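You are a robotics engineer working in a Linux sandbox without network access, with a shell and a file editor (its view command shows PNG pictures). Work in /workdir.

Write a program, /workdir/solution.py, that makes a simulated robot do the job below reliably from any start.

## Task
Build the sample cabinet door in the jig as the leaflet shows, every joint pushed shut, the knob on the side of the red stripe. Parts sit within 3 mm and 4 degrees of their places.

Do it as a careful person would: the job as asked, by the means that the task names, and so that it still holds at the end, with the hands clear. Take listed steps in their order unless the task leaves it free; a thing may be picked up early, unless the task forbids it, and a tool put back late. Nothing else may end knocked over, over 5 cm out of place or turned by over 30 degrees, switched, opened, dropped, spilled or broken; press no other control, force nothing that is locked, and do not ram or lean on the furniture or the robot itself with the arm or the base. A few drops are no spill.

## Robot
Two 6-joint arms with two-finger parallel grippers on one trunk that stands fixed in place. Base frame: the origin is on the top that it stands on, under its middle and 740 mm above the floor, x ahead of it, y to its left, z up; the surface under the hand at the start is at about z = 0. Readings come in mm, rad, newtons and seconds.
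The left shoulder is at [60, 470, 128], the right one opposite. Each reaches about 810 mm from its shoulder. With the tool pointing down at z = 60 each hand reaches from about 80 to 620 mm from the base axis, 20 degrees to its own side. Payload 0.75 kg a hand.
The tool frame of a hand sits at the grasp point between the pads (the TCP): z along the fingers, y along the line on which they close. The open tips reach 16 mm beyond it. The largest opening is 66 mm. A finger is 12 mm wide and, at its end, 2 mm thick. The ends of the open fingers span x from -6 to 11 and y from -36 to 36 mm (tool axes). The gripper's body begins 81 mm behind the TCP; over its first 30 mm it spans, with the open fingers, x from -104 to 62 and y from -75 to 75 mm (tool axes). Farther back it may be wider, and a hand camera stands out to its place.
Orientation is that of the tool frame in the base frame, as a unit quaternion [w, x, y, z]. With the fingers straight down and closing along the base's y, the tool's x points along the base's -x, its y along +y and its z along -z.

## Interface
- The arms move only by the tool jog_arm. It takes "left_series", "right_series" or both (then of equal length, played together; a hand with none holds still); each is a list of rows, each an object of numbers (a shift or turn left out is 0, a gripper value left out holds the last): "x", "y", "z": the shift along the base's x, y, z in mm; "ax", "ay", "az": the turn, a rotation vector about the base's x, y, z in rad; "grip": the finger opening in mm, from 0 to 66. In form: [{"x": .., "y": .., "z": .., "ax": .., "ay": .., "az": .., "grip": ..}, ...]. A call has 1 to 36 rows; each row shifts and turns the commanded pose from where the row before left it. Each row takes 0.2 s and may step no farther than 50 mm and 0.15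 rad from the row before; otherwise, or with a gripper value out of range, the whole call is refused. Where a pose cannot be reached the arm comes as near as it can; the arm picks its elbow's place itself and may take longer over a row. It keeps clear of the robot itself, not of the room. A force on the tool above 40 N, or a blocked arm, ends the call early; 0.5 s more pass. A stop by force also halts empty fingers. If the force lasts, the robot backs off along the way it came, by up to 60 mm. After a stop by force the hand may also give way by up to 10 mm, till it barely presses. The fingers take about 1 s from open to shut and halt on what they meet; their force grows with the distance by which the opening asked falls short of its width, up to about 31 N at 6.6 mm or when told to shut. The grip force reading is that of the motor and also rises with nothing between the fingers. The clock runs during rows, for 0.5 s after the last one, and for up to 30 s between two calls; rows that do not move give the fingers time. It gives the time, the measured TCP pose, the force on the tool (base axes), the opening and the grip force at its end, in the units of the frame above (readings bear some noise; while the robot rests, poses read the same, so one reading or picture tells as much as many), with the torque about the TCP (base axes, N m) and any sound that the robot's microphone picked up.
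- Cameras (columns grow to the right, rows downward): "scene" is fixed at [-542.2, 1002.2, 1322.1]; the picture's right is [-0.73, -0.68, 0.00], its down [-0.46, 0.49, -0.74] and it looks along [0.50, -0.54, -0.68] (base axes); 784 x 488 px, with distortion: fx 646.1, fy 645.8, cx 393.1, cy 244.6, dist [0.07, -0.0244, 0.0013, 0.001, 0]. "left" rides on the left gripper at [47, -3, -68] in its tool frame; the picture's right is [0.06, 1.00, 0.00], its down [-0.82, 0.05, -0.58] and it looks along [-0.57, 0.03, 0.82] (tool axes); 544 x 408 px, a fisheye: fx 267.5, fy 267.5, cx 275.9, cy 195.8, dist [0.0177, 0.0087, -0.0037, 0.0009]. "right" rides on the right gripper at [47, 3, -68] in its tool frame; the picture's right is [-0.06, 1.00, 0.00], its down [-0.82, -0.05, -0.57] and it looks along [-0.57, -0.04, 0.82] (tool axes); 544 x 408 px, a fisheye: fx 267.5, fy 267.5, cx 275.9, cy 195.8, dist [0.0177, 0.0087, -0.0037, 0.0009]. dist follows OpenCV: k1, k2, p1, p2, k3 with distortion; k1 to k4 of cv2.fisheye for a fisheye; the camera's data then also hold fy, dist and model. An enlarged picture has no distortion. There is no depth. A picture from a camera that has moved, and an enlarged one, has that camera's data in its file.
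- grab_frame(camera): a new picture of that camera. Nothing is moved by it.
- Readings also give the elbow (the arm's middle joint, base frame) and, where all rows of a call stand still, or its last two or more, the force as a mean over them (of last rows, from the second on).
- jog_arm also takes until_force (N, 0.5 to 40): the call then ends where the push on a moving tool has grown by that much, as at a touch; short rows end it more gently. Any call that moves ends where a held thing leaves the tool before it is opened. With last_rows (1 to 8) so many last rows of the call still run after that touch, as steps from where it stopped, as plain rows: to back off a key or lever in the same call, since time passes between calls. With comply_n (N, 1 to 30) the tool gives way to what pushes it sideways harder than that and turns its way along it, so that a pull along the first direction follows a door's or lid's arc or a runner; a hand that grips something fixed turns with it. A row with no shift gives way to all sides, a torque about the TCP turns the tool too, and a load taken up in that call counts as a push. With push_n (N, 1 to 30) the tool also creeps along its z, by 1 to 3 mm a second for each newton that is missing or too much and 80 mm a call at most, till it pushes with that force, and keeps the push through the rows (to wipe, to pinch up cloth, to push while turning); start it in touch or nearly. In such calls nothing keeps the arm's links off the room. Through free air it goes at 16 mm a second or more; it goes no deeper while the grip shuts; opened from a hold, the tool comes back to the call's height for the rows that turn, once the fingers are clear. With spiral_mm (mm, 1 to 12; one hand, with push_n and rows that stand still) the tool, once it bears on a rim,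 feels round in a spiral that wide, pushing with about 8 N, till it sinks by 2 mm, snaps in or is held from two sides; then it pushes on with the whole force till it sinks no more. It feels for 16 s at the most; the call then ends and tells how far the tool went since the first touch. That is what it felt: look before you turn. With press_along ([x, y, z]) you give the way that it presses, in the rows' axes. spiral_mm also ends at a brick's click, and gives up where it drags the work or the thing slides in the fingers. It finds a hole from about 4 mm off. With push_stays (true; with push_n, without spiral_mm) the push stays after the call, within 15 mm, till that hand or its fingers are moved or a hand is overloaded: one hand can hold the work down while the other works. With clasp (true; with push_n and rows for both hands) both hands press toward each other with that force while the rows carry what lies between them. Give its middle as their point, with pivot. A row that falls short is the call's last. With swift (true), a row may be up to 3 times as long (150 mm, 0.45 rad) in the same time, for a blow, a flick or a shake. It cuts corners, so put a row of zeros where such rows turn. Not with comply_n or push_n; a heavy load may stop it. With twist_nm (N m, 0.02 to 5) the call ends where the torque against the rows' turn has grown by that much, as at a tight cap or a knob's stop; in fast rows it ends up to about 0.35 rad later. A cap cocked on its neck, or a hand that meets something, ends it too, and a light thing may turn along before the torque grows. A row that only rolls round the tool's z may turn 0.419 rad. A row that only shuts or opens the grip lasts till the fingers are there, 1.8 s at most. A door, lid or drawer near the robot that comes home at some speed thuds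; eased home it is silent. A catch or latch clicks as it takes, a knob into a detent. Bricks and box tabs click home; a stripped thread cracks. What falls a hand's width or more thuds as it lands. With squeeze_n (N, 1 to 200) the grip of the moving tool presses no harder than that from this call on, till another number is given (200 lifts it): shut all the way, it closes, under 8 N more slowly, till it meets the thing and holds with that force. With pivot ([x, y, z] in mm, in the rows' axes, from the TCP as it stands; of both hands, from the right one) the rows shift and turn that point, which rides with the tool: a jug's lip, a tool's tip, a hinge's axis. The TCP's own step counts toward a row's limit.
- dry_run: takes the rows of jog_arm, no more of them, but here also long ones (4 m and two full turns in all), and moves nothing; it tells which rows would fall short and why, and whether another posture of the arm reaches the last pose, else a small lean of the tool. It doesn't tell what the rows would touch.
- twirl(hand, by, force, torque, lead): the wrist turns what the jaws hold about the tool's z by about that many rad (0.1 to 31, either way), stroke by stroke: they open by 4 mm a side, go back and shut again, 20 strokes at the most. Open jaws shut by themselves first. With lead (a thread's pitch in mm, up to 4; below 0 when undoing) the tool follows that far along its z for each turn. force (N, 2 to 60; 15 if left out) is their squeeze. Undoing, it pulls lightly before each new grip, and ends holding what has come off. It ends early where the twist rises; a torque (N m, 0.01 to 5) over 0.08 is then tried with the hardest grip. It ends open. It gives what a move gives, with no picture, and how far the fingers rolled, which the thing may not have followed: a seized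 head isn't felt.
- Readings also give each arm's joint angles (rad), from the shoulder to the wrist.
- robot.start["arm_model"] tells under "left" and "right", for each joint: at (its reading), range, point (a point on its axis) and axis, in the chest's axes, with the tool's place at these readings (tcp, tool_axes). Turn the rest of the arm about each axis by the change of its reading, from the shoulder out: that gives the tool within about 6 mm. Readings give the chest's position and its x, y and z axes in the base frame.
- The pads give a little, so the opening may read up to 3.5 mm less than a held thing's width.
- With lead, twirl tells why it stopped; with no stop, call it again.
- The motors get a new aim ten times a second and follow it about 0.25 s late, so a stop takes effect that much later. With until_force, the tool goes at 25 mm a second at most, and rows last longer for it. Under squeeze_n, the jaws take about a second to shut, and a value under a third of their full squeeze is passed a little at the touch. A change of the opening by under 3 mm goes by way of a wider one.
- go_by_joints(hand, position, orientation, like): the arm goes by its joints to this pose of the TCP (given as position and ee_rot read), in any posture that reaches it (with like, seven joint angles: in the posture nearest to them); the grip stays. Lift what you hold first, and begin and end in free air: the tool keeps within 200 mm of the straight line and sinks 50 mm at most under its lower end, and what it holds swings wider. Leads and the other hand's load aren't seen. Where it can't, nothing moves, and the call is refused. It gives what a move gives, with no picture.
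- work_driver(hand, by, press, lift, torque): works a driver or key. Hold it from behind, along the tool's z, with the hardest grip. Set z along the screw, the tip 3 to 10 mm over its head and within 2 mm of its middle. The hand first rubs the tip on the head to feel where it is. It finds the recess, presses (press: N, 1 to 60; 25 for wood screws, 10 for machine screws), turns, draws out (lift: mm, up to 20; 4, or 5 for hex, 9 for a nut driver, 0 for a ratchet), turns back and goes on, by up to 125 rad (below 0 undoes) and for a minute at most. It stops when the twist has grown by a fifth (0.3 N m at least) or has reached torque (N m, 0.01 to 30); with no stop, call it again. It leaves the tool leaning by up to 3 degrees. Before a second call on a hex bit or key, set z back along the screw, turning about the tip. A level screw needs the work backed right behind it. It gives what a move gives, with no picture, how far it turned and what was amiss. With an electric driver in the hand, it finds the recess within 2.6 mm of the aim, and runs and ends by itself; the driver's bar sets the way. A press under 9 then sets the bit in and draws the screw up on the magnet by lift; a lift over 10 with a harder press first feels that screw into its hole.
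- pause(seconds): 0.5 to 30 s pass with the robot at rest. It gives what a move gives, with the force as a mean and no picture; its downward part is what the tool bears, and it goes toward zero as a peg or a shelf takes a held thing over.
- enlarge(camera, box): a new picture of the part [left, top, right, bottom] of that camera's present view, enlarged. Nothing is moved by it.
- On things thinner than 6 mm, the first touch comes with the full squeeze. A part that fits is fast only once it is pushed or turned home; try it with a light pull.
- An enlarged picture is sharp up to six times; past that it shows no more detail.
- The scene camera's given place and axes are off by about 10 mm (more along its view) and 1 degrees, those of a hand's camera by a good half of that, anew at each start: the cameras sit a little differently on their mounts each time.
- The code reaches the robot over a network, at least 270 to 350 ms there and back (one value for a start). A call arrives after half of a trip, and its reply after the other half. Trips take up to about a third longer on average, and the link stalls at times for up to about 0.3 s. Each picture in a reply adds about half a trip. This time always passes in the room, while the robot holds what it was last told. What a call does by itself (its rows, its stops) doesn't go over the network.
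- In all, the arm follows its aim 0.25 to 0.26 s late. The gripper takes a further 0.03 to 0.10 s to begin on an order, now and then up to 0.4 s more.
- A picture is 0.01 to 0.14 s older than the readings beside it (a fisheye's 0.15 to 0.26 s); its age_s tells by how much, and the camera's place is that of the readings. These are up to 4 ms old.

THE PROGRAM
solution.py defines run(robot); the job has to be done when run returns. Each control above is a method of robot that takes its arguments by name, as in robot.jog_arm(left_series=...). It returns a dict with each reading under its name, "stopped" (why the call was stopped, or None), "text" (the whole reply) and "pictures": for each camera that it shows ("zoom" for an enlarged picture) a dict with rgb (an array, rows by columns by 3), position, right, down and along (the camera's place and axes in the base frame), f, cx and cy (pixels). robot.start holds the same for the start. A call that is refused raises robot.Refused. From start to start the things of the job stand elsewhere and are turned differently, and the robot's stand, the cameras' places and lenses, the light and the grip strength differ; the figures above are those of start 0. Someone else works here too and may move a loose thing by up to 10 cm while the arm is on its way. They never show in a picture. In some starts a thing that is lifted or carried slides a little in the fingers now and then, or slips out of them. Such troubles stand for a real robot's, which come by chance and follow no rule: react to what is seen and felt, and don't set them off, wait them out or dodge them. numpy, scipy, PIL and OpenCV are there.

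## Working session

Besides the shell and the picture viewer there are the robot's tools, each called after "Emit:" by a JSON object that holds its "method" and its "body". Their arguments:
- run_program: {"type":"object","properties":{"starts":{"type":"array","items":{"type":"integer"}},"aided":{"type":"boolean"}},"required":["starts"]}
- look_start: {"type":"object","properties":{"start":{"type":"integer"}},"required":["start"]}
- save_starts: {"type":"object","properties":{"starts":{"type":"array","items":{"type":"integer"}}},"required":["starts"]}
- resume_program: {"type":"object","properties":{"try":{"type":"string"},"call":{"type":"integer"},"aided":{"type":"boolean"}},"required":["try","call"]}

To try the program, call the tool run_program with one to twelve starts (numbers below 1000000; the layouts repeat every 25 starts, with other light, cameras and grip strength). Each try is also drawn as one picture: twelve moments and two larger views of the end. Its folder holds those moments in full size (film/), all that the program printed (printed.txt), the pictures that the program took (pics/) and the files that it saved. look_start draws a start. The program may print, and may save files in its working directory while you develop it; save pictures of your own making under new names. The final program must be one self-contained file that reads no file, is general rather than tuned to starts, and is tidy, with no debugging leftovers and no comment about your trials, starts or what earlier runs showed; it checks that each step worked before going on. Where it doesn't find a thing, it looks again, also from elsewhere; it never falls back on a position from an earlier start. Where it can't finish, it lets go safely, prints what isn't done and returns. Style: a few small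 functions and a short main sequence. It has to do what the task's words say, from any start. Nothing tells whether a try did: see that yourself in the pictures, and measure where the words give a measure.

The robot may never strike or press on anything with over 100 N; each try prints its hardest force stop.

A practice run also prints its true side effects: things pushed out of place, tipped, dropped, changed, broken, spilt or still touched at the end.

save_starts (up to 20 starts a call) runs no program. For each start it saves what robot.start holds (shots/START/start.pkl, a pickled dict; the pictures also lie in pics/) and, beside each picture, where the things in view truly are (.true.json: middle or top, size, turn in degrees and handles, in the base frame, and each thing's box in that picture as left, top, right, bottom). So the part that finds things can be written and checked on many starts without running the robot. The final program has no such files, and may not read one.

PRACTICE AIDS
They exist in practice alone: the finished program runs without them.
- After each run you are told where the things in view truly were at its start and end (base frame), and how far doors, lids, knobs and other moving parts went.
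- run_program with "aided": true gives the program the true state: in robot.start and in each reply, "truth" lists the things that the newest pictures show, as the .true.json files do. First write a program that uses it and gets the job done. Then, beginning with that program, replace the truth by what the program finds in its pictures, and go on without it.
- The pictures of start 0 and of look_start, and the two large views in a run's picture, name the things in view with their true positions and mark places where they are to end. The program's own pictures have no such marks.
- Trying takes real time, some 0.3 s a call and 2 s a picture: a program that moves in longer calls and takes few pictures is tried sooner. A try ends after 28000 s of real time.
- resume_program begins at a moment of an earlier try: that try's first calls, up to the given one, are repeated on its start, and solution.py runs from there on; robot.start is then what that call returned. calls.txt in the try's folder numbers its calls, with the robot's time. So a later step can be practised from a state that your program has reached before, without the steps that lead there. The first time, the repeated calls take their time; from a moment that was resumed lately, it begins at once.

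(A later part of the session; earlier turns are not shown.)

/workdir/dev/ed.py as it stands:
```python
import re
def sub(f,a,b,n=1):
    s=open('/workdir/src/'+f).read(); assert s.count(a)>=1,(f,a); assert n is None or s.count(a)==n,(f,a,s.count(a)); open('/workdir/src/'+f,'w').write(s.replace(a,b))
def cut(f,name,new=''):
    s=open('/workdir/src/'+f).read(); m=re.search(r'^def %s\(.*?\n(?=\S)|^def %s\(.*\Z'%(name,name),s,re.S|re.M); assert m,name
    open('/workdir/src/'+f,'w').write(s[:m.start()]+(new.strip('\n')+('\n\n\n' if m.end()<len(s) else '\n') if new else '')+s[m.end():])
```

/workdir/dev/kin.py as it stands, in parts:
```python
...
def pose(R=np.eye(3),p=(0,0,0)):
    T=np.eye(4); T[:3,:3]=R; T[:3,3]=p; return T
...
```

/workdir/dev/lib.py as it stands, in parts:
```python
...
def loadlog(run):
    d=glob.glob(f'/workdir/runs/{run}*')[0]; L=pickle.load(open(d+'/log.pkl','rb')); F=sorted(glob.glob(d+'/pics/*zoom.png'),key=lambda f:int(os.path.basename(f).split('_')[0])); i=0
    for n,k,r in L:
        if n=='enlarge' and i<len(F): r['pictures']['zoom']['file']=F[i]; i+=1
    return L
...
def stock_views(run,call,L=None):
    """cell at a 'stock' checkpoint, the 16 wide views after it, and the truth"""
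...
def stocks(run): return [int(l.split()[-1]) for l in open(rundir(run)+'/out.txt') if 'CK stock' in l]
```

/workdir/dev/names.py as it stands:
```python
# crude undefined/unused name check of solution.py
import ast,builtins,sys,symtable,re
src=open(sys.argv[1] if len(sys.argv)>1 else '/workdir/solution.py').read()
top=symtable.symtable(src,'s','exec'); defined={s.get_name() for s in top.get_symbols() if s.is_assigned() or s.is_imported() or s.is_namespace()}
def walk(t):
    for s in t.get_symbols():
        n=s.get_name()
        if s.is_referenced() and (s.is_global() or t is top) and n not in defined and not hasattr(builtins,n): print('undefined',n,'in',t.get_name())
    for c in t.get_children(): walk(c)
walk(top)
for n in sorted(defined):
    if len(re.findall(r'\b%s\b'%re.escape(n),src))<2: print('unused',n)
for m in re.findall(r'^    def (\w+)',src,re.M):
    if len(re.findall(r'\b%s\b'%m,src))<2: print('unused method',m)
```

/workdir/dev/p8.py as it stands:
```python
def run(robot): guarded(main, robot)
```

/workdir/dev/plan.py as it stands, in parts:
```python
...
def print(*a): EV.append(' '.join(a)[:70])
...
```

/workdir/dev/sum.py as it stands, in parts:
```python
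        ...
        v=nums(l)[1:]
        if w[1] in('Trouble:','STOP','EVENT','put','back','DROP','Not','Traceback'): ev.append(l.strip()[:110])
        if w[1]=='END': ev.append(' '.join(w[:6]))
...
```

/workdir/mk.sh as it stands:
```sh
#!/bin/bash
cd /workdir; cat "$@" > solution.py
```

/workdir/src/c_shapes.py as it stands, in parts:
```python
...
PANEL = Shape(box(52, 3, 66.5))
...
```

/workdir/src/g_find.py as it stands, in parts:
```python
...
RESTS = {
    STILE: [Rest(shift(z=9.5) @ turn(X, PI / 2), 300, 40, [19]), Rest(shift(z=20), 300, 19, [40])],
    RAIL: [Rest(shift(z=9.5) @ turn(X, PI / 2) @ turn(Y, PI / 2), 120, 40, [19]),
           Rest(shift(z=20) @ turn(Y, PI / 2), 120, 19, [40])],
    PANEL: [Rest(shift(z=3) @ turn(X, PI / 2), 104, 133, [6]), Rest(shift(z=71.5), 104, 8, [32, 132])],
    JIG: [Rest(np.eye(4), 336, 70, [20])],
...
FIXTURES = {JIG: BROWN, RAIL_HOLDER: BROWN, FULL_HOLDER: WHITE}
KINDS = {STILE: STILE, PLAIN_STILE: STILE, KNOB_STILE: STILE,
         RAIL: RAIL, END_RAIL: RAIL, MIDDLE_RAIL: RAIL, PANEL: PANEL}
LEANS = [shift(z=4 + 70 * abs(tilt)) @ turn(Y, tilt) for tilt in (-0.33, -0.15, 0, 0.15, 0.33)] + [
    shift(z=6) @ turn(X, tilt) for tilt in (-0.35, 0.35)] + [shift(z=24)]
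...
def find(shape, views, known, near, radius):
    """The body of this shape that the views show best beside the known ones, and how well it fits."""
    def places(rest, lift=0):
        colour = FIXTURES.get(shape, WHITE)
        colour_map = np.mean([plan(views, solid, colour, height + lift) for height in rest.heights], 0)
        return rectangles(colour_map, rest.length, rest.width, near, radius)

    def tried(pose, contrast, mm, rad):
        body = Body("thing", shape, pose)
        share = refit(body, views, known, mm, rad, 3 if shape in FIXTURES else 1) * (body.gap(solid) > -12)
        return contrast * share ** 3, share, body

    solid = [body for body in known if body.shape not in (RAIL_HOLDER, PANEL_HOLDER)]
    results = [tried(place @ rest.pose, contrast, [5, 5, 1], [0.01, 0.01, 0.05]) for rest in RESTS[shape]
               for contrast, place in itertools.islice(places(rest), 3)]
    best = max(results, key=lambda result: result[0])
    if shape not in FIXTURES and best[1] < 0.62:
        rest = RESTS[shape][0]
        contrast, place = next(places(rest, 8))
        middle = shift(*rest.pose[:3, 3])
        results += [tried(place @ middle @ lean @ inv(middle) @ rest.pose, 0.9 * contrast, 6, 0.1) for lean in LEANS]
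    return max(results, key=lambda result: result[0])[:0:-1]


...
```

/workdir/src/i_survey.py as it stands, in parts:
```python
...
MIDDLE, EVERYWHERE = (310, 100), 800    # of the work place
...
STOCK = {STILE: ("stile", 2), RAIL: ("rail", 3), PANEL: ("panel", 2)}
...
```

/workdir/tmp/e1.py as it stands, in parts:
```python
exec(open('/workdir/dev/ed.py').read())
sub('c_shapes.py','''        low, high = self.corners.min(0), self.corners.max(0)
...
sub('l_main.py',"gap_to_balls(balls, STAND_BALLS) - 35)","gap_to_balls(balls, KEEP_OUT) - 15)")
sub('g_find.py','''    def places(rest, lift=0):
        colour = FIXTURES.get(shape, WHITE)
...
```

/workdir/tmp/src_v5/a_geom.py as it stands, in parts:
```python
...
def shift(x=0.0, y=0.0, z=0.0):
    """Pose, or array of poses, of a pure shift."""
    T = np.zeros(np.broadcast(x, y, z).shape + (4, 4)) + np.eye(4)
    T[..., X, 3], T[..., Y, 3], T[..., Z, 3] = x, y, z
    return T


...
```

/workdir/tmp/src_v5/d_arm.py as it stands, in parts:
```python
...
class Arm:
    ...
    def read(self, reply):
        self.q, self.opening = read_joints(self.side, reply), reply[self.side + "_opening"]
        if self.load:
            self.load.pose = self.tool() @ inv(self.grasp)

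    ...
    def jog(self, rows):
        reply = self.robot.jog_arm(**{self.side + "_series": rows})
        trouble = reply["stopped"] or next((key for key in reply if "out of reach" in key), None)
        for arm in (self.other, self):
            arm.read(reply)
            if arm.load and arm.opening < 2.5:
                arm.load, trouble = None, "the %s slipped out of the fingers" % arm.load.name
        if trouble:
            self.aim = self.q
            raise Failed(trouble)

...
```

View /workdir/tmp/v.png

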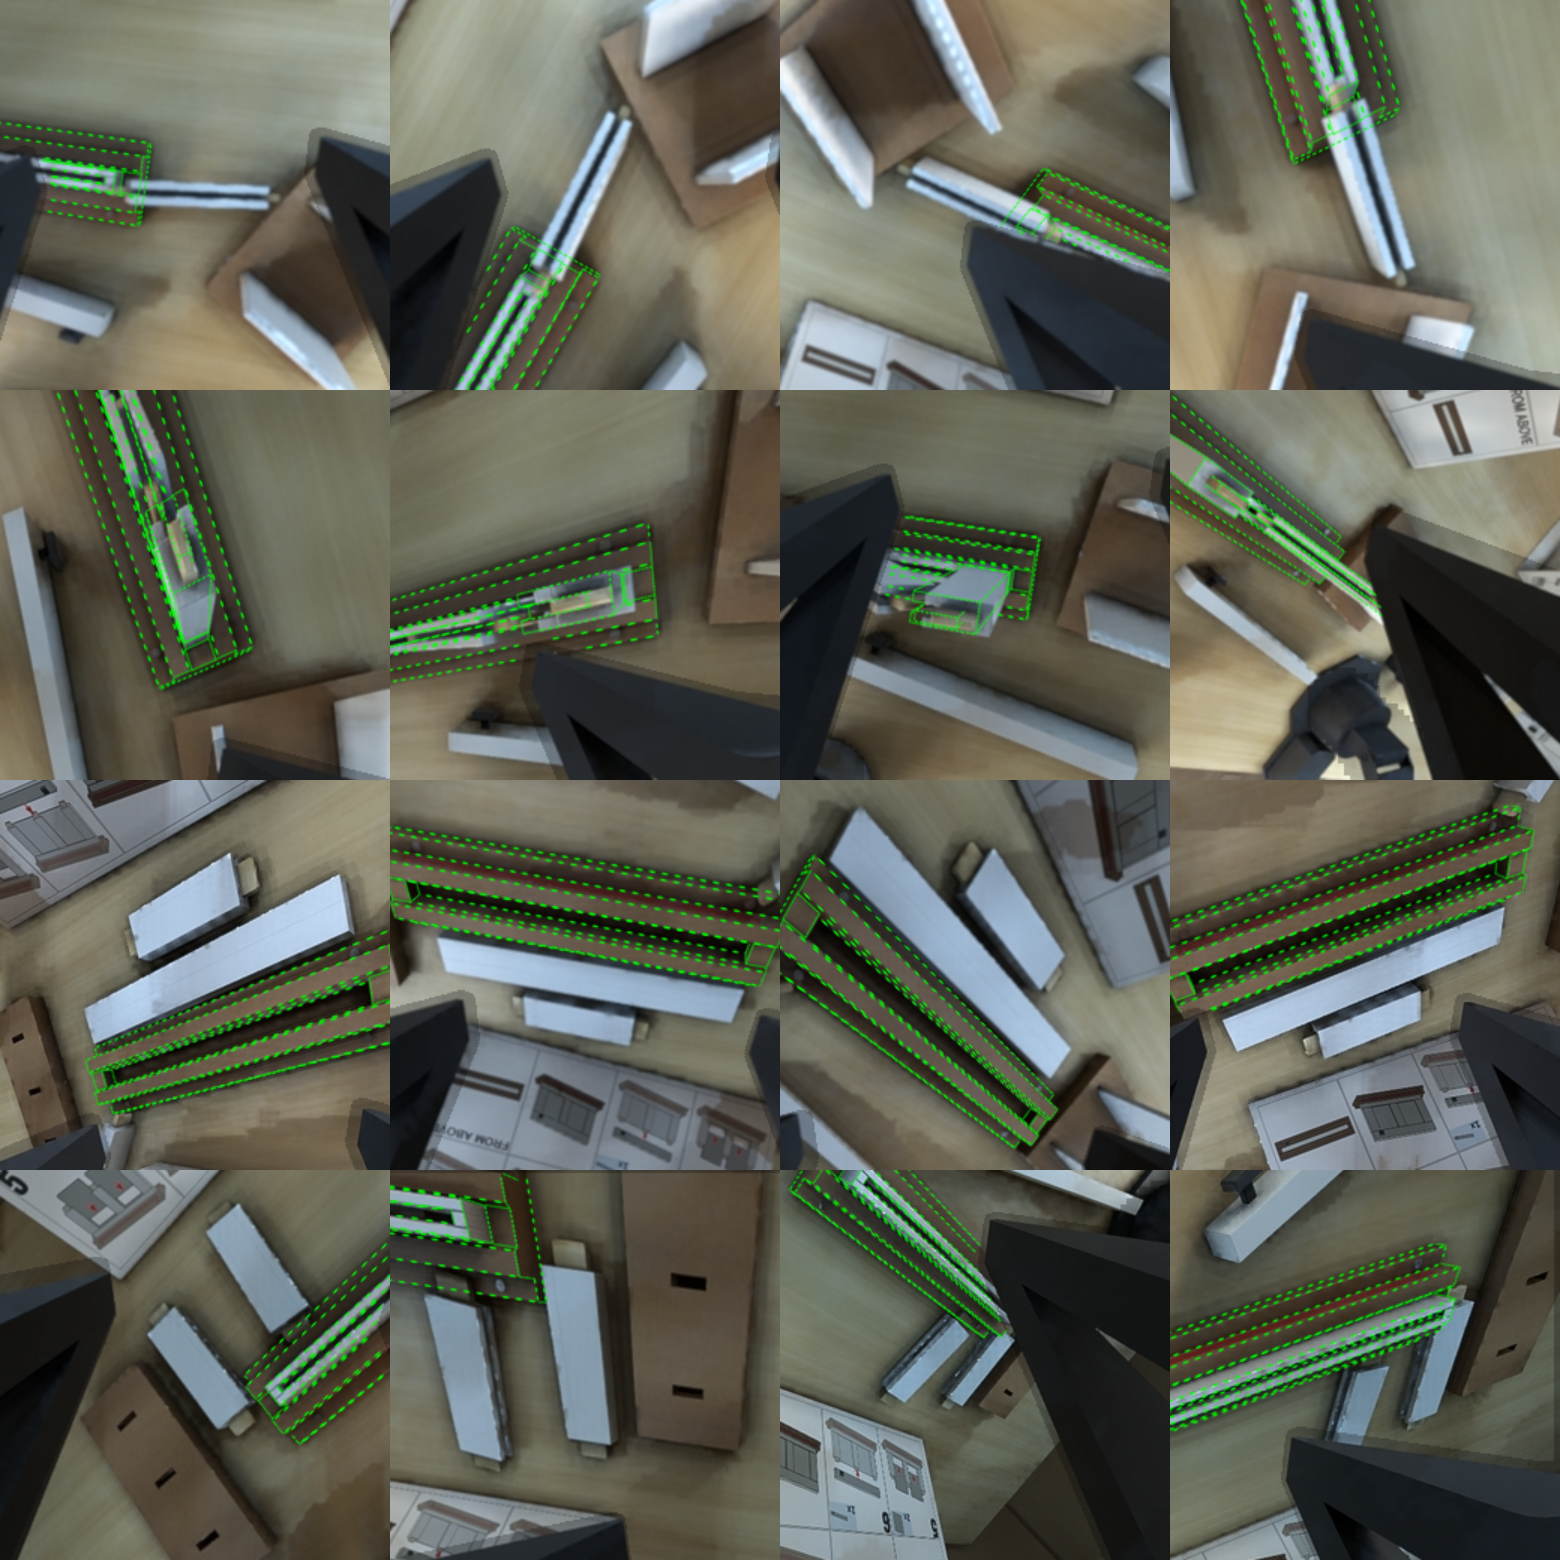

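```bash
cd /workdir; python - <<'EOF'
exec(open('/workdir/dev/ed.py').read())
sub('g_find.py','''    best = max(results, key=lambda result: result[0])
    if shape not in FIXTURES and best[1] < 0.62:
        rest = RESTS[shape][0]
        contrast, place = next(places(rest, 8))
        middle = shift(*rest.pose[:3, 3])
        results += [tried(place @ middle @ lean @ inv(middle) @ rest.pose, 0.9 * contrast, 6, 0.1) for lean in LEANS]
''','''    for lift, rest in itertools.product((8, 24), RESTS[shape]):
        if shape in FIXTURES or max(results, key=lambda result: result[0])[1] > 0.62:
            break
        contrast, place = next(places(rest, lift))
        middle = shift(*rest.pose[:3, 3])
        results += [tried(place @ middle @ lean @ inv(middle) @ rest.pose, 0.9 * contrast, 6, 0.1) for lean in LEANS]
''')
EOF
cat > tmp/t56.py <<'EOF'
exec(open('/workdir/dev/lib.py').read()); cv2.setNumThreads(1)
import builtins
def note(*a): pass
for run in sys.argv[1:]:
  L=loadlog(run); last=None
  for c in stocks(run):
    cell,V,T=stock_views(run,c,L); t=time.time()
    key=sorted(tuple(np.round(np.array(x['centre'])/5)) for x in T if x['name'].split()[-1] in('rail','stile'))
    if key==last: continue
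    last=key; old=cell.loose; cell.bodies=[b for b in cell.bodies if b not in old]; out=[]
    for kind,(name,n) in STOCK.items():
        if kind is PANEL: continue
        for _ in range(n-sum(KINDS[p.shape] is kind for p in cell.door[1:])):
            b,s=find(kind,V,cell.bodies,MIDDLE,EVERYWHERE); b.name=name; cell.bodies.append(b)
            x=min((x for x in T if x['name'].endswith(name)),key=lambda x:norm(b.pose[:3,3]-x['centre'])); e=norm(b.pose[:3,3]-x['centre'])
            if s<0.6 or e>(13 if 'knob' in x['name'] else 6): out.append('%s %.2f e%.0f z%d t%d'%(x['name'],s,e,x['centre'][2],x.get('tilt')))
    builtins.print(run[-3:],c,round(time.time()-t),out,flush=True)
EOF
export OMP_NUM_THREADS=1; (timeout 550 python tmp/t56.py 022_start1{36,29,35,30,33} > tmp/a.txt 2>&1 &); timeout 550 python tmp/t56.py 022_start1{27,31,32,34,37} > tmp/b.txt 2>&1; sleep 20; cat tmp/a.txt tmp/b.txt
```

```text
136 96 9 []
136 286 18 []
136 650 8 []
129 100 7 ['plain stile 0.75 e6 z10 t90', 'knob stile 0.76 e15 z20 t0', 'end rail 0.72 e8 z10 t90', 'end rail 0.71 e7 z10 t90', 'middle rail 0.66 e9 z10 t90']
129 253 6 ['knob stile 0.75 e16 z20 t0', 'end rail 0.73 e8 z10 t90', 'end rail 0.72 e8 z10 t90', 'middle rail 0.66 e9 z10 t90']
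129 498 8 ['knob stile 0.75 e16 z20 t0', 'end rail 0.46 e173 z113 t4']
135 98 14 []
135 227 8 []
130 135 7 ['plain stile 0.67 e7 z10 t90', 'end rail 0.71 e7 z10 t90', 'end rail 0.67 e7 z10 t90', 'middle rail 0.68 e8 z10 t90']
130 516 3 ['middle rail 0.71 e9 z10 t90']
133 108 23 ['plain stile 0.44 e177 z40 t3', 'end rail 0.56 e422 z10 t90', 'end rail 0.52 e192 z10 t90']
133 353 7 []
127 99 15 ['plain stile 0.53 e219 z40 t3', 'end rail 0.73 e6 z10 t90', 'middle rail 0.59 e409 z10 t90']
127 253 8 []
127 798 2 []
127 872 2 []
131 105 12 ['knob stile 0.43 e471 z20 t0']
131 237 8 []
131 319 13 ['middle rail 0.48 e466 z12 t87']
131 468 12 ['middle rail 0.46 e407 z12 t87']
131 622 11 ['end rail 0.48 e188 z112 t180']
132 108 13 ['knob stile 0.73 e16 z20 t0', 'knob stile 0.44 e725 z20 t0', 'middle rail 0.69 e6 z10 t90']
132 548 2 ['knob stile 0.75 e16 z20 t0']
132 814 6 ['plain stile 0.54 e798 z32 t0']
134 258 4 []
134 406 4 []
134 486 4 []
134 559 3 []
134 619 3 []
134 1025 2 []
137 93 8 ['knob stile 0.75 e16 z20 t0', 'plain stile 0.73 e7 z10 t90', 'end rail 0.75 e10 z10 t90', 'middle rail 0.73 e10 z10 t90', 'end rail 0.69 e9 z10 t90']
137 207 9 ['knob stile 0.71 e17 z20 t0', 'plain stile 0.69 e6 z32 t102', 'end rail 0.75 e10 z10 t90', 'middle rail 0.73 e10 z10 t90', 'end rail 0.68 e9 z10 t90']
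137 473 5 ['knob stile 0.75 e16 z20 t0', 'middle rail 0.73 e10 z10 t90', 'end rail 0.63 e9 z10 t90']
137 948 6 ['plain stile 0.41 e620 z32 t0']
```

```bash
cd /workdir; ./mk.sh src/*.py dev/harn.py dev/p8.py; python dev/names.py
```

```text
unused restore
unused method __getattr__
unused method persistent_id
```

Emit:
{"method": "run_program", "body": {"starts": [138,139,140,141,142,143,144,145,146,147,148,149], "aided": true}}

```text
start 138: the program ran to its end; ended at 1932 s after 828 calls; force stops 0; side effects: none; picture: runs/023_start138/film.png
truly, at the start (base frame, mm): plain stile middle [428.0, -37.0, 20.0], turned 102.0 degrees; knob stile middle [117.0, 164.0, 20.0], turned 87.0 degrees; end rail middle [391.0, 188.0, 10.0], turned 102.0 degrees; end rail middle [225.0, 114.0, 10.0], turned 150.0 degrees; middle rail middle [217.0, 356.0, 10.0], turned -85.0 degrees; door panel middle [212.0, -329.0, 72.0], turned -127.0 degrees; door panel middle [283.0, -384.0, 72.0], turned -127.0 degrees; rail holder middle [325.0, 270.0, 12.0], turned -90.0 degrees; door leaflet middle [606.0, 68.0, 133.0], turned -88.0 degrees; panel holder middle [249.0, -358.0, 13.0], turned -127.0 degrees
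truly, at the end (base frame, mm): plain stile middle [310.0, -20.0, 32.0], turned 90.0 degrees; knob stile middle [301.0, -21.0, 192.0], turned -90.0 degrees; end rail middle [311.0, 110.0, 112.0], turned -90.0 degrees; end rail middle [310.0, -150.0, 112.0], turned 90.0 degrees; middle rail middle [311.0, -21.0, 112.0], turned 90.0 degrees; door panel middle [311.0, 44.0, 112.0], turned -90.0 degrees; door panel middle [310.0, -85.0, 112.0], turned 90.0 degrees; panel holder middle [249.0, -358.0, 13.0], turned -127.0 degrees; seedling plug middle [305.0, -539.0, 33.0], turned 10.0 degrees; plant basket middle [225.0, -539.0, 25.0], turned -90.0 degrees; rail holder middle [325.0, 270.0, 12.0], turned -90.0 degrees; dome middle [385.0, -539.0, 18.0], turned 180.0 degrees; seedling plug middle [305.0, -622.0, 33.0], turned -40.0 degrees; plant basket middle [225.0, -622.0, 25.0], turned -90.0 degrees; dome middle [385.0, -622.0, 18.0], turned 180.0 degrees

start 139: the program ran to its end; ended at 2081 s after 833 calls; force stops 0; side effects: none; picture: runs/023_start139/film.png
truly, at the start (base frame, mm): plain stile middle [221.0, -27.0, 20.0], turned -96.0 degrees; knob stile middle [127.0, 63.0, 20.0], turned 96.0 degrees; end rail middle [312.0, 438.0, 10.0], turned -128.0 degrees; end rail middle [404.0, 174.0, 10.0], turned -14.0 degrees; middle rail middle [48.0, 226.0, 10.0], turned 5.0 degrees; door panel middle [308.0, -316.0, 72.0], turned -79.0 degrees; door panel middle [397.0, -298.0, 72.0], turned -79.0 degrees; rail holder middle [325.0, 320.0, 12.0], turned -90.0 degrees; door leaflet middle [619.0, 13.0, 133.0], turned -89.0 degrees; panel holder middle [355.0, -307.0, 13.0], turned -79.0 degrees
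truly, at the end (base frame, mm): plain stile middle [310.0, 30.0, 32.0], turned -90.0 degrees; knob stile middle [301.0, 30.0, 192.0], turned -90.0 degrees; end rail middle [310.0, 160.0, 112.0], turned -90.0 degrees; end rail middle [310.0, -100.0, 112.0], turned 90.0 degrees; middle rail middle [310.0, 30.0, 112.0], turned 90.0 degrees; door panel middle [310.0, 95.0, 112.0], turned -90.0 degrees; door panel middle [310.0, -35.0, 112.0], turned -90.0 degrees; seedling plug middle [305.0, -489.0, 33.0], turned 10.0 degrees; plant basket middle [225.0, -489.0, 25.0], turned -90.0 degrees; rail holder middle [325.0, 320.0, 12.0], turned -90.0 degrees; dome middle [385.0, -489.0, 18.0], turned 180.0 degrees; panel holder middle [354.0, -307.0, 13.0], turned -79.0 degrees; seedling plug middle [305.0, -572.0, 33.0], turned -40.0 degrees; plant basket middle [225.0, -572.0, 25.0], turned -90.0 degrees; dome middle [385.0, -572.0, 18.0], turned 180.0 degrees; seedling plug middle [305.0, -655.0, 33.0], turned -90.0 degrees

start 140: the program ran to its end; ended at 1450 s after 646 calls; force stops 0; side effects: none; picture: runs/023_start140/film.png
truly, at the start (base frame, mm): plain stile middle [390.0, -162.0, 20.0], turned -86.0 degrees; knob stile middle [151.0, 97.0, 20.0], turned -90.0 degrees; end rail middle [15.0, 255.0, 10.0], turned 82.0 degrees; end rail middle [456.0, 170.0, 10.0], turned -17.0 degrees; middle rail middle [527.0, 412.0, 10.0], turned 53.0 degrees; door panel middle [203.0, -293.0, 72.0], turned -72.0 degrees; door panel middle [289.0, -266.0, 72.0], turned -72.0 degrees; rail holder middle [325.0, 320.0, 12.0], turned -90.0 degrees; panel holder middle [248.0, -279.0, 13.0], turned -72.0 degrees; door leaflet middle [614.0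, 82.0, 133.0], turned -90.0 degrees; seedling plug middle [305.0, -489.0, 33.0], turned 10.0 degrees; dome middle [385.0, -489.0, 18.0], turned 180.0 degrees; plant basket middle [225.0, -489.0, 25.0], turned -90.0 degrees
truly, at the end (base frame, mm): plain stile middle [310.0, 30.0, 32.0], turned -90.0 degrees; knob stile middle [300.0, 31.0, 192.0], turned -90.0 degrees; end rail middle [309.0, 161.0, 112.0], turned -90.0 degrees; end rail middle [309.0, -100.0, 112.0], turned 90.0 degrees; middle rail middle [309.0, 30.0, 112.0], turned -90.0 degrees; door panel middle [309.0, 96.0, 112.0], turned -90.0 degrees; door panel middle [309.0, -34.0, 112.0], turned -90.0 degrees; seedling plug middle [305.0, -489.0, 33.0], turned 10.0 degrees; dome middle [385.0, -489.0, 18.0], turned 180.0 degrees; rail holder middle [325.0, 320.0, 12.0], turned -90.0 degrees; panel holder middle [247.0, -279.0, 13.0], turned -73.0 degrees; seedling plug middle [305.0, -572.0, 33.0], turned -40.0 degrees; dome middle [385.0, -572.0, 18.0], turned 180.0 degrees; seedling plug middle [305.0, -655.0, 33.0], turned -90.0 degrees; dome middle [385.0, -655.0, 18.0], turned 180.0 degrees

start 141: the program ran to its end; ended at 1758 s after 799 calls; force stops 0; side effects: none; picture: runs/023_start141/film.png
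truly, at the start (base frame, mm): plain stile middle [421.0, -51.0, 20.0], turned -117.0 degrees; knob stile middle [224.0, -59.0, 20.0], turned -85.0 degrees; end rail middle [105.0, 50.0, 10.0], turned -161.0 degrees; end rail middle [409.0, 141.0, 10.0], turned -180.0 degrees; middle rail middle [537.0, 261.0, 10.0], turned -75.0 degrees; door panel middle [402.0, -282.0, 72.0], turned -92.0 degrees; door panel middle [492.0, -285.0, 72.0], turned -92.0 degrees; rail holder middle [341.0, 266.0, 12.0], turned -85.0 degrees; panel holder middle [449.0, -283.0, 13.0], turned -92.0 degrees; door leaflet middle [616.0, 24.0, 133.0], turned -89.0 degrees; seedling plug middle [305.0, -489.0, 33.0], turned 10.0 degrees; dome middle [385.0, -489.0, 18.0], turned 180.0 degrees; plant basket middle [225.0, -489.0, 25.0], turned -90.0 degrees
truly, at the end (base frame, mm): plain stile middle [310.0, 30.0, 32.0], turned -90.0 degrees; knob stile middle [300.0, 29.0, 192.0], turned -90.0 degrees; end rail middle [310.0, 159.0, 112.0], turned -90.0 degrees; end rail middle [309.0, -101.0, 112.0], turned 90.0 degrees; middle rail middle [310.0, 29.0, 112.0], turned -90.0 degrees; door panel middle [309.0, -36.0, 112.0], turned -90.0 degrees; door panel middle [310.0, 94.0, 112.0], turned 90.0 degrees; seedling plug middle [305.0, -489.0, 33.0], turned 10.0 degrees; plant basket middle [225.0, -489.0, 25.0], turned -90.0 degrees; dome middle [385.0, -489.0, 18.0], turned 180.0 degrees; rail holder middle [341.0, 266.0, 12.0], turned -85.0 degrees; seedling plug middle [305.0, -572.0, 33.0], turned -40.0 degrees; plant basket middle [225.0, -572.0, 25.0], turned -90.0 degrees; dome middle [385.0, -572.0, 18.0], turned 180.0 degrees; panel holder middle [449.0, -283.0, 13.0],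 turned -92.0 degrees; seedling plug middle [305.0, -655.0, 33.0], turned -90.0 degrees

start 142: the program ran to its end; ended at 1550 s after 715 calls; force stops 0; side effects: none; picture: runs/023_start142/film.png
truly, at the start (base frame, mm): plain stile middle [422.0, 3.0, 20.0], turned 89.0 degrees; knob stile middle [185.0, -4.0, 20.0], turned 63.0 degrees; end rail middle [270.0, 447.0, 10.0], turned 120.0 degrees; end rail middle [517.0, 400.0, 10.0], turned -88.0 degrees; middle rail middle [478.0, 116.0, 10.0], turned 161.0 degrees; door panel middle [156.0, -235.0, 72.0], turned -100.0 degrees; door panel middle [245.0, -251.0, 72.0], turned -100.0 degrees; panel holder middle [202.0, -244.0, 13.0], turned -100.0 degrees; rail holder middle [325.0, 320.0, 12.0], turned -90.0 degrees; door leaflet middle [618.0, 32.0, 133.0], turned -90.0 degrees; seedling plug middle [305.0, -489.0, 33.0], turned 10.0 degrees; dome middle [385.0, -489.0, 18.0], turned 180.0 degrees
truly, at the end (base frame, mm): plain stile middle [310.0, 30.0, 32.0], turned 90.0 degrees; knob stile middle [300.0, 31.0, 192.0], turned -90.0 degrees; end rail middle [310.0, 161.0, 112.0], turned -90.0 degrees; end rail middle [310.0, -99.0, 112.0], turned 90.0 degrees; middle rail middle [310.0, 31.0, 112.0], turned -90.0 degrees; door panel middle [310.0, 97.0, 112.0], turned -90.0 degrees; door panel middle [310.0, -34.0, 112.0], turned -90.0 degrees; seedling plug middle [305.0, -489.0, 33.0], turned 10.0 degrees; rail holder middle [325.0, 320.0, 12.0], turned -90.0 degrees; dome middle [385.0, -489.0, 18.0], turned 180.0 degrees; seedling plug middle [305.0, -572.0, 33.0], turned -40.0 degrees; dome middle [385.0, -572.0, 18.0], turned 180.0 degrees; panel holder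 middle [201.0, -244.0, 13.0], turned -101.0 degrees; seedling plug middle [305.0, -655.0, 33.0], turned -90.0 degrees; dome middle [385.0, -655.0, 18.0], turned 180.0 degrees

start 143: the program ran to its end; ended at 1579 s after 671 calls; force stops 0; side effects: none; picture: runs/023_start143/film.png
truly, at the start (base frame, mm): plain stile middle [416.0, -95.0, 20.0], turned -111.0 degrees; knob stile middle [165.0, -149.0, 20.0], turned 64.0 degrees; end rail middle [375.0, 136.0, 10.0], turned -91.0 degrees; end rail middle [150.0, 145.0, 10.0], turned -172.0 degrees; middle rail middle [214.0, 330.0, 10.0], turned 139.0 degrees; door panel middle [338.0, -384.0, 72.0], turned -60.0 degrees; door panel middle [416.0, -340.0, 72.0], turned -60.0 degrees; rail holder middle [325.0, 220.0, 12.0], turned -90.0 degrees; panel holder middle [379.0, -361.0, 13.0], turned -60.0 degrees; door leaflet middle [604.0, 0.0, 133.0], turned -91.0 degrees
truly, at the end (base frame, mm): plain stile middle [310.0, -70.0, 32.0], turned -90.0 degrees; knob stile middle [301.0, -69.0, 192.0], turned -90.0 degrees; end rail middle [311.0, 61.0, 112.0], turned -90.0 degrees; end rail middle [311.0, -199.0, 112.0], turned 90.0 degrees; middle rail middle [311.0, -70.0, 112.0], turned -90.0 degrees; door panel middle [311.0, -3.0, 112.0], turned 90.0 degrees; door panel middle [311.0, -135.0, 112.0], turned 90.0 degrees; panel holder middle [378.0, -361.0, 13.0], turned -60.0 degrees; seedling plug middle [305.0, -589.0, 33.0], turned 10.0 degrees; plant basket middle [225.0, -589.0, 25.0], turned -90.0 degrees; rail holder middle [325.0, 220.0, 12.0], turned -90.0 degrees; dome middle [385.0, -589.0, 18.0], turned 180.0 degrees; seedling plug middle [305.0, -672.0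, 33.0], turned -40.0 degrees; plant basket middle [225.0, -672.0, 25.0], turned -90.0 degrees

start 144: the program ran to its end; ended at 1560 s after 664 calls; force stops 0; side effects: none; picture: runs/023_start144/film.png
truly, at the start (base frame, mm): plain stile middle [119.0, -121.0, 20.0], turned 89.0 degrees; knob stile middle [438.0, -100.0, 20.0], turned 105.0 degrees; end rail middle [273.0, 405.0, 10.0], turned 9.0 degrees; end rail middle [116.0, 249.0, 10.0], turned 137.0 degrees; middle rail middle [518.0, 222.0, 10.0], turned 175.0 degrees; door panel middle [336.0, -417.0, 72.0], turned -76.0 degrees; door panel middle [423.0, -396.0, 72.0], turned -76.0 degrees; rail holder middle [325.0, 220.0, 12.0], turned -90.0 degrees; panel holder middle [381.0, -406.0, 13.0], turned -76.0 degrees; door leaflet middle [612.0, -100.0, 133.0], turned -89.0 degrees; seedling plug middle [305.0, -589.0, 33.0], turned 10.0 degrees; dome middle [385.0, -589.0, 18.0], turned 180.0 degrees; plant basket middle [225.0, -589.0, 25.0], turned -90.0 degrees
truly, at the end (base frame, mm): plain stile middle [310.0, -70.0, 32.0], turned 90.0 degrees; knob stile middle [300.0, -70.0, 192.0], turned -90.0 degrees; end rail middle [309.0, -200.0, 112.0], turned 90.0 degrees; end rail middle [310.0, 61.0, 112.0], turned -90.0 degrees; middle rail middle [310.0, -70.0, 112.0], turned -90.0 degrees; door panel middle [309.0, -134.0, 112.0], turned 90.0 degrees; door panel middle [310.0, -3.0, 112.0], turned 90.0 degrees; panel holder middle [381.0, -406.0, 13.0], turned -76.0 degrees; seedling plug middle [305.0, -589.0, 33.0], turned 10.0 degrees; rail holder middle [325.0, 220.0, 12.0], turned -90.0 degrees; dome middle [385.0, -589.0, 18.0], turned 180.0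 degrees; seedling plug middle [305.0, -672.0, 33.0], turned -40.0 degrees

start 145: the program ran to its end; ended at 2060 s after 872 calls; force stops 0; side effects: none; picture: runs/023_start145/film.png
truly, at the start (base frame, mm): plain stile middle [466.0, -119.0, 20.0], turned 93.0 degrees; knob stile middle [95.0, -24.0, 20.0], turned 94.0 degrees; end rail middle [380.0, 58.0, 16.0], turned -165.0 degrees; end rail middle [384.0, 266.0, 10.0], turned 3.0 degrees; middle rail middle [378.0, -87.0, 10.0], turned -180.0 degrees; door panel middle [265.0, -407.0, 72.0], turned -68.0 degrees; door panel middle [348.0, -373.0, 72.0], turned -68.0 degrees; panel holder middle [308.0, -389.0, 13.0], turned -68.0 degrees; door leaflet middle [609.0, -84.0, 133.0], turned -91.0 degrees; rail holder middle [239.0, 267.0, 12.0], turned -109.0 degrees; seedling plug middle [305.0, -589.0, 33.0], turned 10.0 degrees; dome middle [385.0, -589.0, 18.0], turned 180.0 degrees; plant basket middle [225.0, -589.0, 25.0], turned -90.0 degrees; seedling plug middle [305.0, -672.0, 33.0], turned -40.0 degrees; dome middle [385.0, -672.0, 18.0], turned 180.0 degrees
truly, at the end (base frame, mm): plain stile middle [310.0, -70.0, 32.0], turned -90.0 degrees; knob stile middle [301.0, -69.0, 192.0], turned -90.0 degrees; end rail middle [311.0, 61.0, 112.0], turned -90.0 degrees; end rail middle [310.0, -199.0, 112.0], turned 90.0 degrees; middle rail middle [311.0, -69.0, 112.0], turned 89.0 degrees; door panel middle [311.0, -4.0, 112.0], turned 90.0 degrees; door panel middle [310.0, -133.0, 112.0], turned 90.0 degrees; panel holder middle [308.0, -389.0, 13.0], turned -68.0 degrees; rail holder middle [239.0, 267.0, 12.0], turned -109.0 degrees; seedling plug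 middle [305.0, -589.0, 33.0], turned 10.0 degrees; plant basket middle [225.0, -589.0, 25.0], turned -90.0 degrees; dome middle [385.0, -589.0, 18.0], turned 180.0 degrees; seedling plug middle [305.0, -672.0, 33.0], turned -40.0 degrees

start 146: the program ran to its end; ended at 1758 s after 778 calls; force stops 0; side effects: none; picture: runs/023_start146/film.png
truly, at the start (base frame, mm): plain stile middle [454.0, 190.0, 20.0], turned -89.0 degrees; knob stile middle [226.0, 185.0, 20.0], turned -88.0 degrees; end rail middle [112.0, 154.0, 10.0], turned 39.0 degrees; end rail middle [491.0, 515.0, 10.0], turned -15.0 degrees; middle rail middle [95.0, 322.0, 10.0], turned 94.0 degrees; door panel middle [221.0, -70.0, 72.0], turned -102.0 degrees; door panel middle [309.0, -89.0, 72.0], turned -102.0 degrees; dome middle [385.0, -455.0, 18.0], turned 180.0 degrees; seedling plug middle [305.0, -455.0, 33.0], turned -90.0 degrees; dome middle [385.0, -372.0, 18.0], turned 180.0 degrees; seedling plug middle [305.0, -372.0, 33.0], turned -40.0 degrees; plant basket middle [225.0, -455.0, 25.0], turned -90.0 degrees; dome middle [385.0, -289.0, 18.0], turned 180.0 degrees; plant basket middle [225.0, -372.0, 25.0], turned -90.0 degrees; seedling plug middle [305.0, -289.0, 33.0], turned 10.0 degrees; rail holder middle [325.0, 520.0, 12.0], turned -90.0 degrees
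truly, at the end (base frame, mm): plain stile middle [310.0, 229.0, 32.0], turned 90.0 degrees; knob stile middle [301.0, 230.0, 192.0], turned -90.0 degrees; end rail middle [311.0, 359.0, 112.0], turned -90.0 degrees; end rail middle [309.0, 99.0, 112.0], turned 90.0 degrees; middle rail middle [310.0, 229.0, 112.0], turned -90.0 degrees; door panel middle [310.0, 165.0, 112.0], turned -90.0 degrees; door panel middle [310.0, 294.0, 112.0], turned -90.0 degrees; seedling plug middle [305.0, -372.0, 33.0], turned -40.0 degrees; seedling plug middle [305.0, -455.0, 33.0], turned -90.0 degrees; plant basket middle [225.0, -372.0, 25.0], turned -90.0 degrees; plant basket middle [225.0, -455.0, 25.0], turned -90.0 degrees; seedling plug middle [305.0, -289.0, 33.0], turned 10.0 degrees; dome middle [385.0, -372.0, 18.0], turned 180.0 degrees; dome middle [385.0, -455.0, 18.0], turned 180.0 degrees; plant basket middle [225.0, -289.0, 25.0], turned -90.0 degrees; rail holder middle [325.0, 520.0, 12.0], turned -90.0 degrees

start 147: the program ran to its end; ended at 1695 s after 745 calls; force stops 0; side effects: none; picture: runs/023_start147/film.png
truly, at the start (base frame, mm): plain stile middle [372.0, -60.0, 20.0], turned -76.0 degrees; knob stile middle [109.0, 72.0, 20.0], turned -95.0 degrees; end rail middle [425.0, 191.0, 10.0], turned 157.0 degrees; end rail middle [370.0, 402.0, 10.0], turned -71.0 degrees; middle rail middle [458.0, 316.0, 10.0], turned -134.0 degrees; door panel middle [195.0, -376.0, 72.0], turned -57.0 degrees; door panel middle [267.0, -329.0, 72.0], turned -57.0 degrees; dome middle [335.0, -539.0, 18.0], turned 180.0 degrees; seedling plug middle [255.0, -539.0, 33.0], turned 10.0 degrees; rail holder middle [275.0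, 270.0, 12.0], turned -90.0 degrees; dome middle [335.0, -622.0, 18.0], turned 180.0 degrees; seedling plug middle [255.0, -622.0, 33.0], turned -40.0 degrees; panel holder middle [231.0, -353.0, 13.0], turned -57.0 degrees; plant basket middle [183.0, -543.0, 25.0], turned -90.0 degrees; dome middle [335.0, -705.0, 18.0], turned 180.0 degrees; door leaflet middle [564.0, -20.0, 133.0], turned -90.0 degrees
truly, at the end (base frame, mm): plain stile middle [260.0, -20.0, 32.0], turned 90.0 degrees; knob stile middle [250.0, -20.0, 192.0], turned -90.0 degrees; end rail middle [260.0, -150.0, 112.0], turned 90.0 degrees; end rail middle [260.0, 110.0, 112.0], turned -90.0 degrees; middle rail middle [260.0, -20.0, 112.0], turned -90.0 degrees; door panel middle [260.0, 44.0, 112.0], turned -90.0 degrees; door panel middle [260.0, -84.0, 112.0], turned 90.0 degrees; panel holder middle [231.0, -353.0, 13.0], turned -57.0 degrees; seedling plug middle [255.0, -539.0, 33.0], turned 10.0 degrees; dome middle [335.0, -539.0, 18.0], turned 180.0 degrees; rail holder middle [275.0, 270.0, 12.0], turned -90.0 degrees; plant basket middle [183.0, -543.0, 25.0], turned -90.0 degrees; seedling plug middle [255.0, -622.0, 33.0], turned -40.0 degrees; dome middle [335.0, -622.0, 18.0], turned 180.0 degrees; plant basket middle [175.0, -622.0, 25.0], turned -90.0 degrees

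start 148: the program ran to its end; ended at 1581 s after 649 calls; force stops 0; side effects: none; picture: runs/023_start148/film.png
truly, at the start (base frame, mm): plain stile middle [437.0, -149.0, 20.0], turned -89.0 degrees; knob stile middle [220.0, 91.0, 20.0], turned 17.0 degrees; end rail middle [328.0, 374.0, 10.0], turned -19.0 degrees; end rail middle [450.0, 78.0, 10.0], turned -31.0 degrees; middle rail middle [373.0, 261.0, 10.0], turned -9.0 degrees; door panel middle [251.0, -362.0, 72.0], turned -83.0 degrees; door panel middle [340.0, -351.0, 72.0], turned -83.0 degrees; panel holder middle [297.0, -356.0, 13.0], turned -83.0 degrees; rail holder middle [205.0, 222.0, 12.0], turned -86.0 degrees; door leaflet middle [614.0, -70.0, 133.0], turned -90.0 degrees
truly, at the end (base frame, mm): plain stile middle [309.0, -70.0, 32.0], turned 90.0 degrees; knob stile middle [300.0, -69.0, 192.0], turned -90.0 degrees; end rail middle [309.0, 61.0, 112.0], turned -90.0 degrees; end rail middle [309.0, -199.0, 112.0], turned 90.0 degrees; middle rail middle [309.0, -70.0, 112.0], turned 90.0 degrees; door panel middle [309.0, -4.0, 112.0], turned 90.0 degrees; door panel middle [309.0, -134.0, 112.0], turned -90.0 degrees; panel holder middle [295.0, -357.0, 13.0], turned -83.0 degrees; seedling plug middle [305.0, -589.0, 33.0], turned 10.0 degrees; plant basket middle [225.0, -589.0, 25.0], turned -90.0 degrees; dome middle [385.0, -589.0, 18.0], turned 180.0 degrees; rail holder middle [205.0, 222.0, 12.0], turned -86.0 degrees; seedling plug middle [305.0, -672.0, 33.0], turned -40.0 degrees

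start 149: the program ran to its end; ended at 1844 s after 767 calls; force stops 0; side effects: none; picture: runs/023_start149/film.png
truly, at the start (base frame, mm): plain stile middle [435.0, -113.0, 20.0], turned -94.0 degrees; knob stile middle [139.0, -55.0, 20.0], turned 91.0 degrees; end rail middle [556.0, 247.0, 10.0], turned 1.0 degrees; end rail middle [364.0, 31.0, 32.0], turned -105.0 degrees; middle rail middle [433.0, 319.0, 10.0], turned 59.0 degrees; door panel middle [212.0, -381.0, 71.0], turned -69.0 degrees; door panel middle [291.0, -351.0, 72.0], turned -69.0 degrees; rail holder middle [325.0, 220.0, 12.0], turned -90.0 degrees; door leaflet middle [614.0, -70.0, 133.0], turned -90.0 degrees; panel holder middle [251.0, -367.0, 13.0], turned -69.0 degrees
truly, at the end (base frame, mm): plain stile middle [310.0, -70.0, 32.0], turned 90.0 degrees; knob stile middle [300.0, -71.0, 192.0], turned -90.0 degrees; end rail middle [309.0, 59.0, 112.0], turned -90.0 degrees; end rail middle [310.0, -201.0, 112.0], turned 90.0 degrees; middle rail middle [309.0, -71.0, 112.0], turned -90.0 degrees; door panel middle [310.0, -6.0, 112.0], turned 90.0 degrees; door panel middle [310.0, -135.0, 112.0], turned 90.0 degrees; panel holder middle [251.0, -367.0, 13.0], turned -69.0 degrees; seedling plug middle [305.0, -589.0, 33.0], turned 10.0 degrees; plant basket middle [225.0, -589.0, 25.0], turned -90.0 degrees; rail holder middle [325.0, 220.0, 12.0], turned -90.0 degrees; dome middle [385.0, -589.0, 18.0], turned 180.0 degrees; seedling plug middle [305.0, -672.0, 33.0], turned -40.0 degrees
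```

```bash
cd /workdir; cp -r src tmp/src_v6; python dev/sum.py '023*' | sed 's/STOP stopped in row [0-9]* ([a-z]* hand): the held thing left the tool[^|]*|//g; s/Trouble: //g; s/ slipped out of the fingers/ slip/g' | cut -c1-700; grep -h "The door is built\|Not fitted" runs/023*/out.txt | sed 's/^\[[0-9]*\] //' | sort | uniq -c
```

```text
023_start138 [96]  [96] the plain stile slip. | [828] END sim 1931.9 cpu 127
023_start139 [147]  [147] the end rail slip. | [314] sight end rail 0.01 0.05 | [314] sight end rail 0.02 0.05 | [314] the end rail is not where it was. | [390] pick end rail 0.48 0.4 | [656] pick panel 0.42 0.43 | [658] find_in_hand panel 0.43 0.17 | [658] find_in_hand panel 0.45 0.17 | [760] measure panel 0.43 0.43 | [833] END sim 2080.8 cpu 152
023_start140 [483] pick panel 0.49 0.49 | [646] END sim 1450.3 cpu 101
023_start141 [71] put aside knob stile | [799] END sim 1757.9 cpu 107
023_start142 [715] END sim 1550.3 cpu 105
023_start143 [671] END sim 1578.6 cpu 103
023_start144 [664] END sim 1559.6 cpu 100
023_start145 [70] put aside middle rail | [418] sight middle rail 0.15 0.15 | [418] sight middle rail 0.16 0.16 | [418] the middle rail is not where it was. | [872] END sim 2059.6 cpu 124
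023_start146 [72] put aside knob stile | [113] put aside middle rail | [638] pick panel 0.47 0.45 | [778] END sim 1757.8 cpu 111
023_start147 [745] END sim 1694.6 cpu 116
023_start148 [486] sight panel 0.47 0.51 | [649] END sim 1580.8 cpu 101
023_start149 [71] put aside end rail | [277] sight end rail 0.12 0.08 | [277] sight end rail 0.18 0.17 | [277] the end rail is not where it was. | [352] pick end rail 0.5 0.43 | [767] END sim 1843.6 cpu 123
door                 941 [0.32 0.55 0.64 0.7  0.76]
find_in_hand panel   11 [0.43 0.45 0.63 0.7  0.73] [0.17 0.17 0.54 0.7  0.7 ]
find_in_hand rail    32 [0.55 0.62 0.67 0.71 0.72] [0.56 0.58 0.63 0.67 0.7 ]
find_in_hand stile   3 [0.68 0.68 0.7  0.73 0.74] [0.61 0.63 0.7  0.71 0.71]
grip miss            131 [-4.3  -0.92  0.03  1.34  2.81] [-1.83 -0.93  0.04  0.86  2.  ] [-3.72 -1.65 -0.71  0.32  1.87]
lowered              87 [0.   0.1  0.9  2.04 5.1 ] [0.   0.2  0.7  1.94 4.5 ] [0.   0.1  0.3  1.14 8.7 ]
measure panel        73 [0.43 0.55 0.69 0.74 0.75] [0.43 0.56 0.64 0.7  0.74]
measure rail         114 [0.59 0.64 0.68 0.72 0.76] [0.43 0.52 0.59 0.68 0.74]
measure stile        76 [0.61 0.66 0.7  0.74 0.76] [0.55 0.6  0.68 0.73 0.74]
pick panel           24 [0.42 0.53 0.69 0.74 0.76] [0.43 0.52 0.69 0.74 0.77]
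pick rail            39 [0.48 0.54 0.67 0.71 0.73] [0.4  0.5  0.65 0.7  0.74]
pick stile           26 [0.57 0.62 0.69 0.71 0.73] [0.58 0.6  0.66 0.68 0.71]
pressed              84 [0.   0.13 0.8  1.9  3.1 ] [0.   0.2  0.75 2.48 4.4 ] [0.   0.1  0.5  1.07 2.6 ]
reach                454 [0. 0. 1. 2. 3.] [0.   0.3  0.8  1.25 2.5 ] [0.   0.13 0.75 1.8  4.2 ] [0.   0.1  0.24 0.47 0.91]
sight panel          61 [0.47 0.6  0.69 0.76 0.76] [0.49 0.57 0.67 0.75 0.76]
sight rail           150 [0.01 0.59 0.69 0.74 0.76] [0.05 0.54 0.66 0.73 0.76]
sight stile          60 [0.62 0.68 0.72 0.74 0.75] [0.49 0.61 0.65 0.69 0.71]
     12 The door is built.
```

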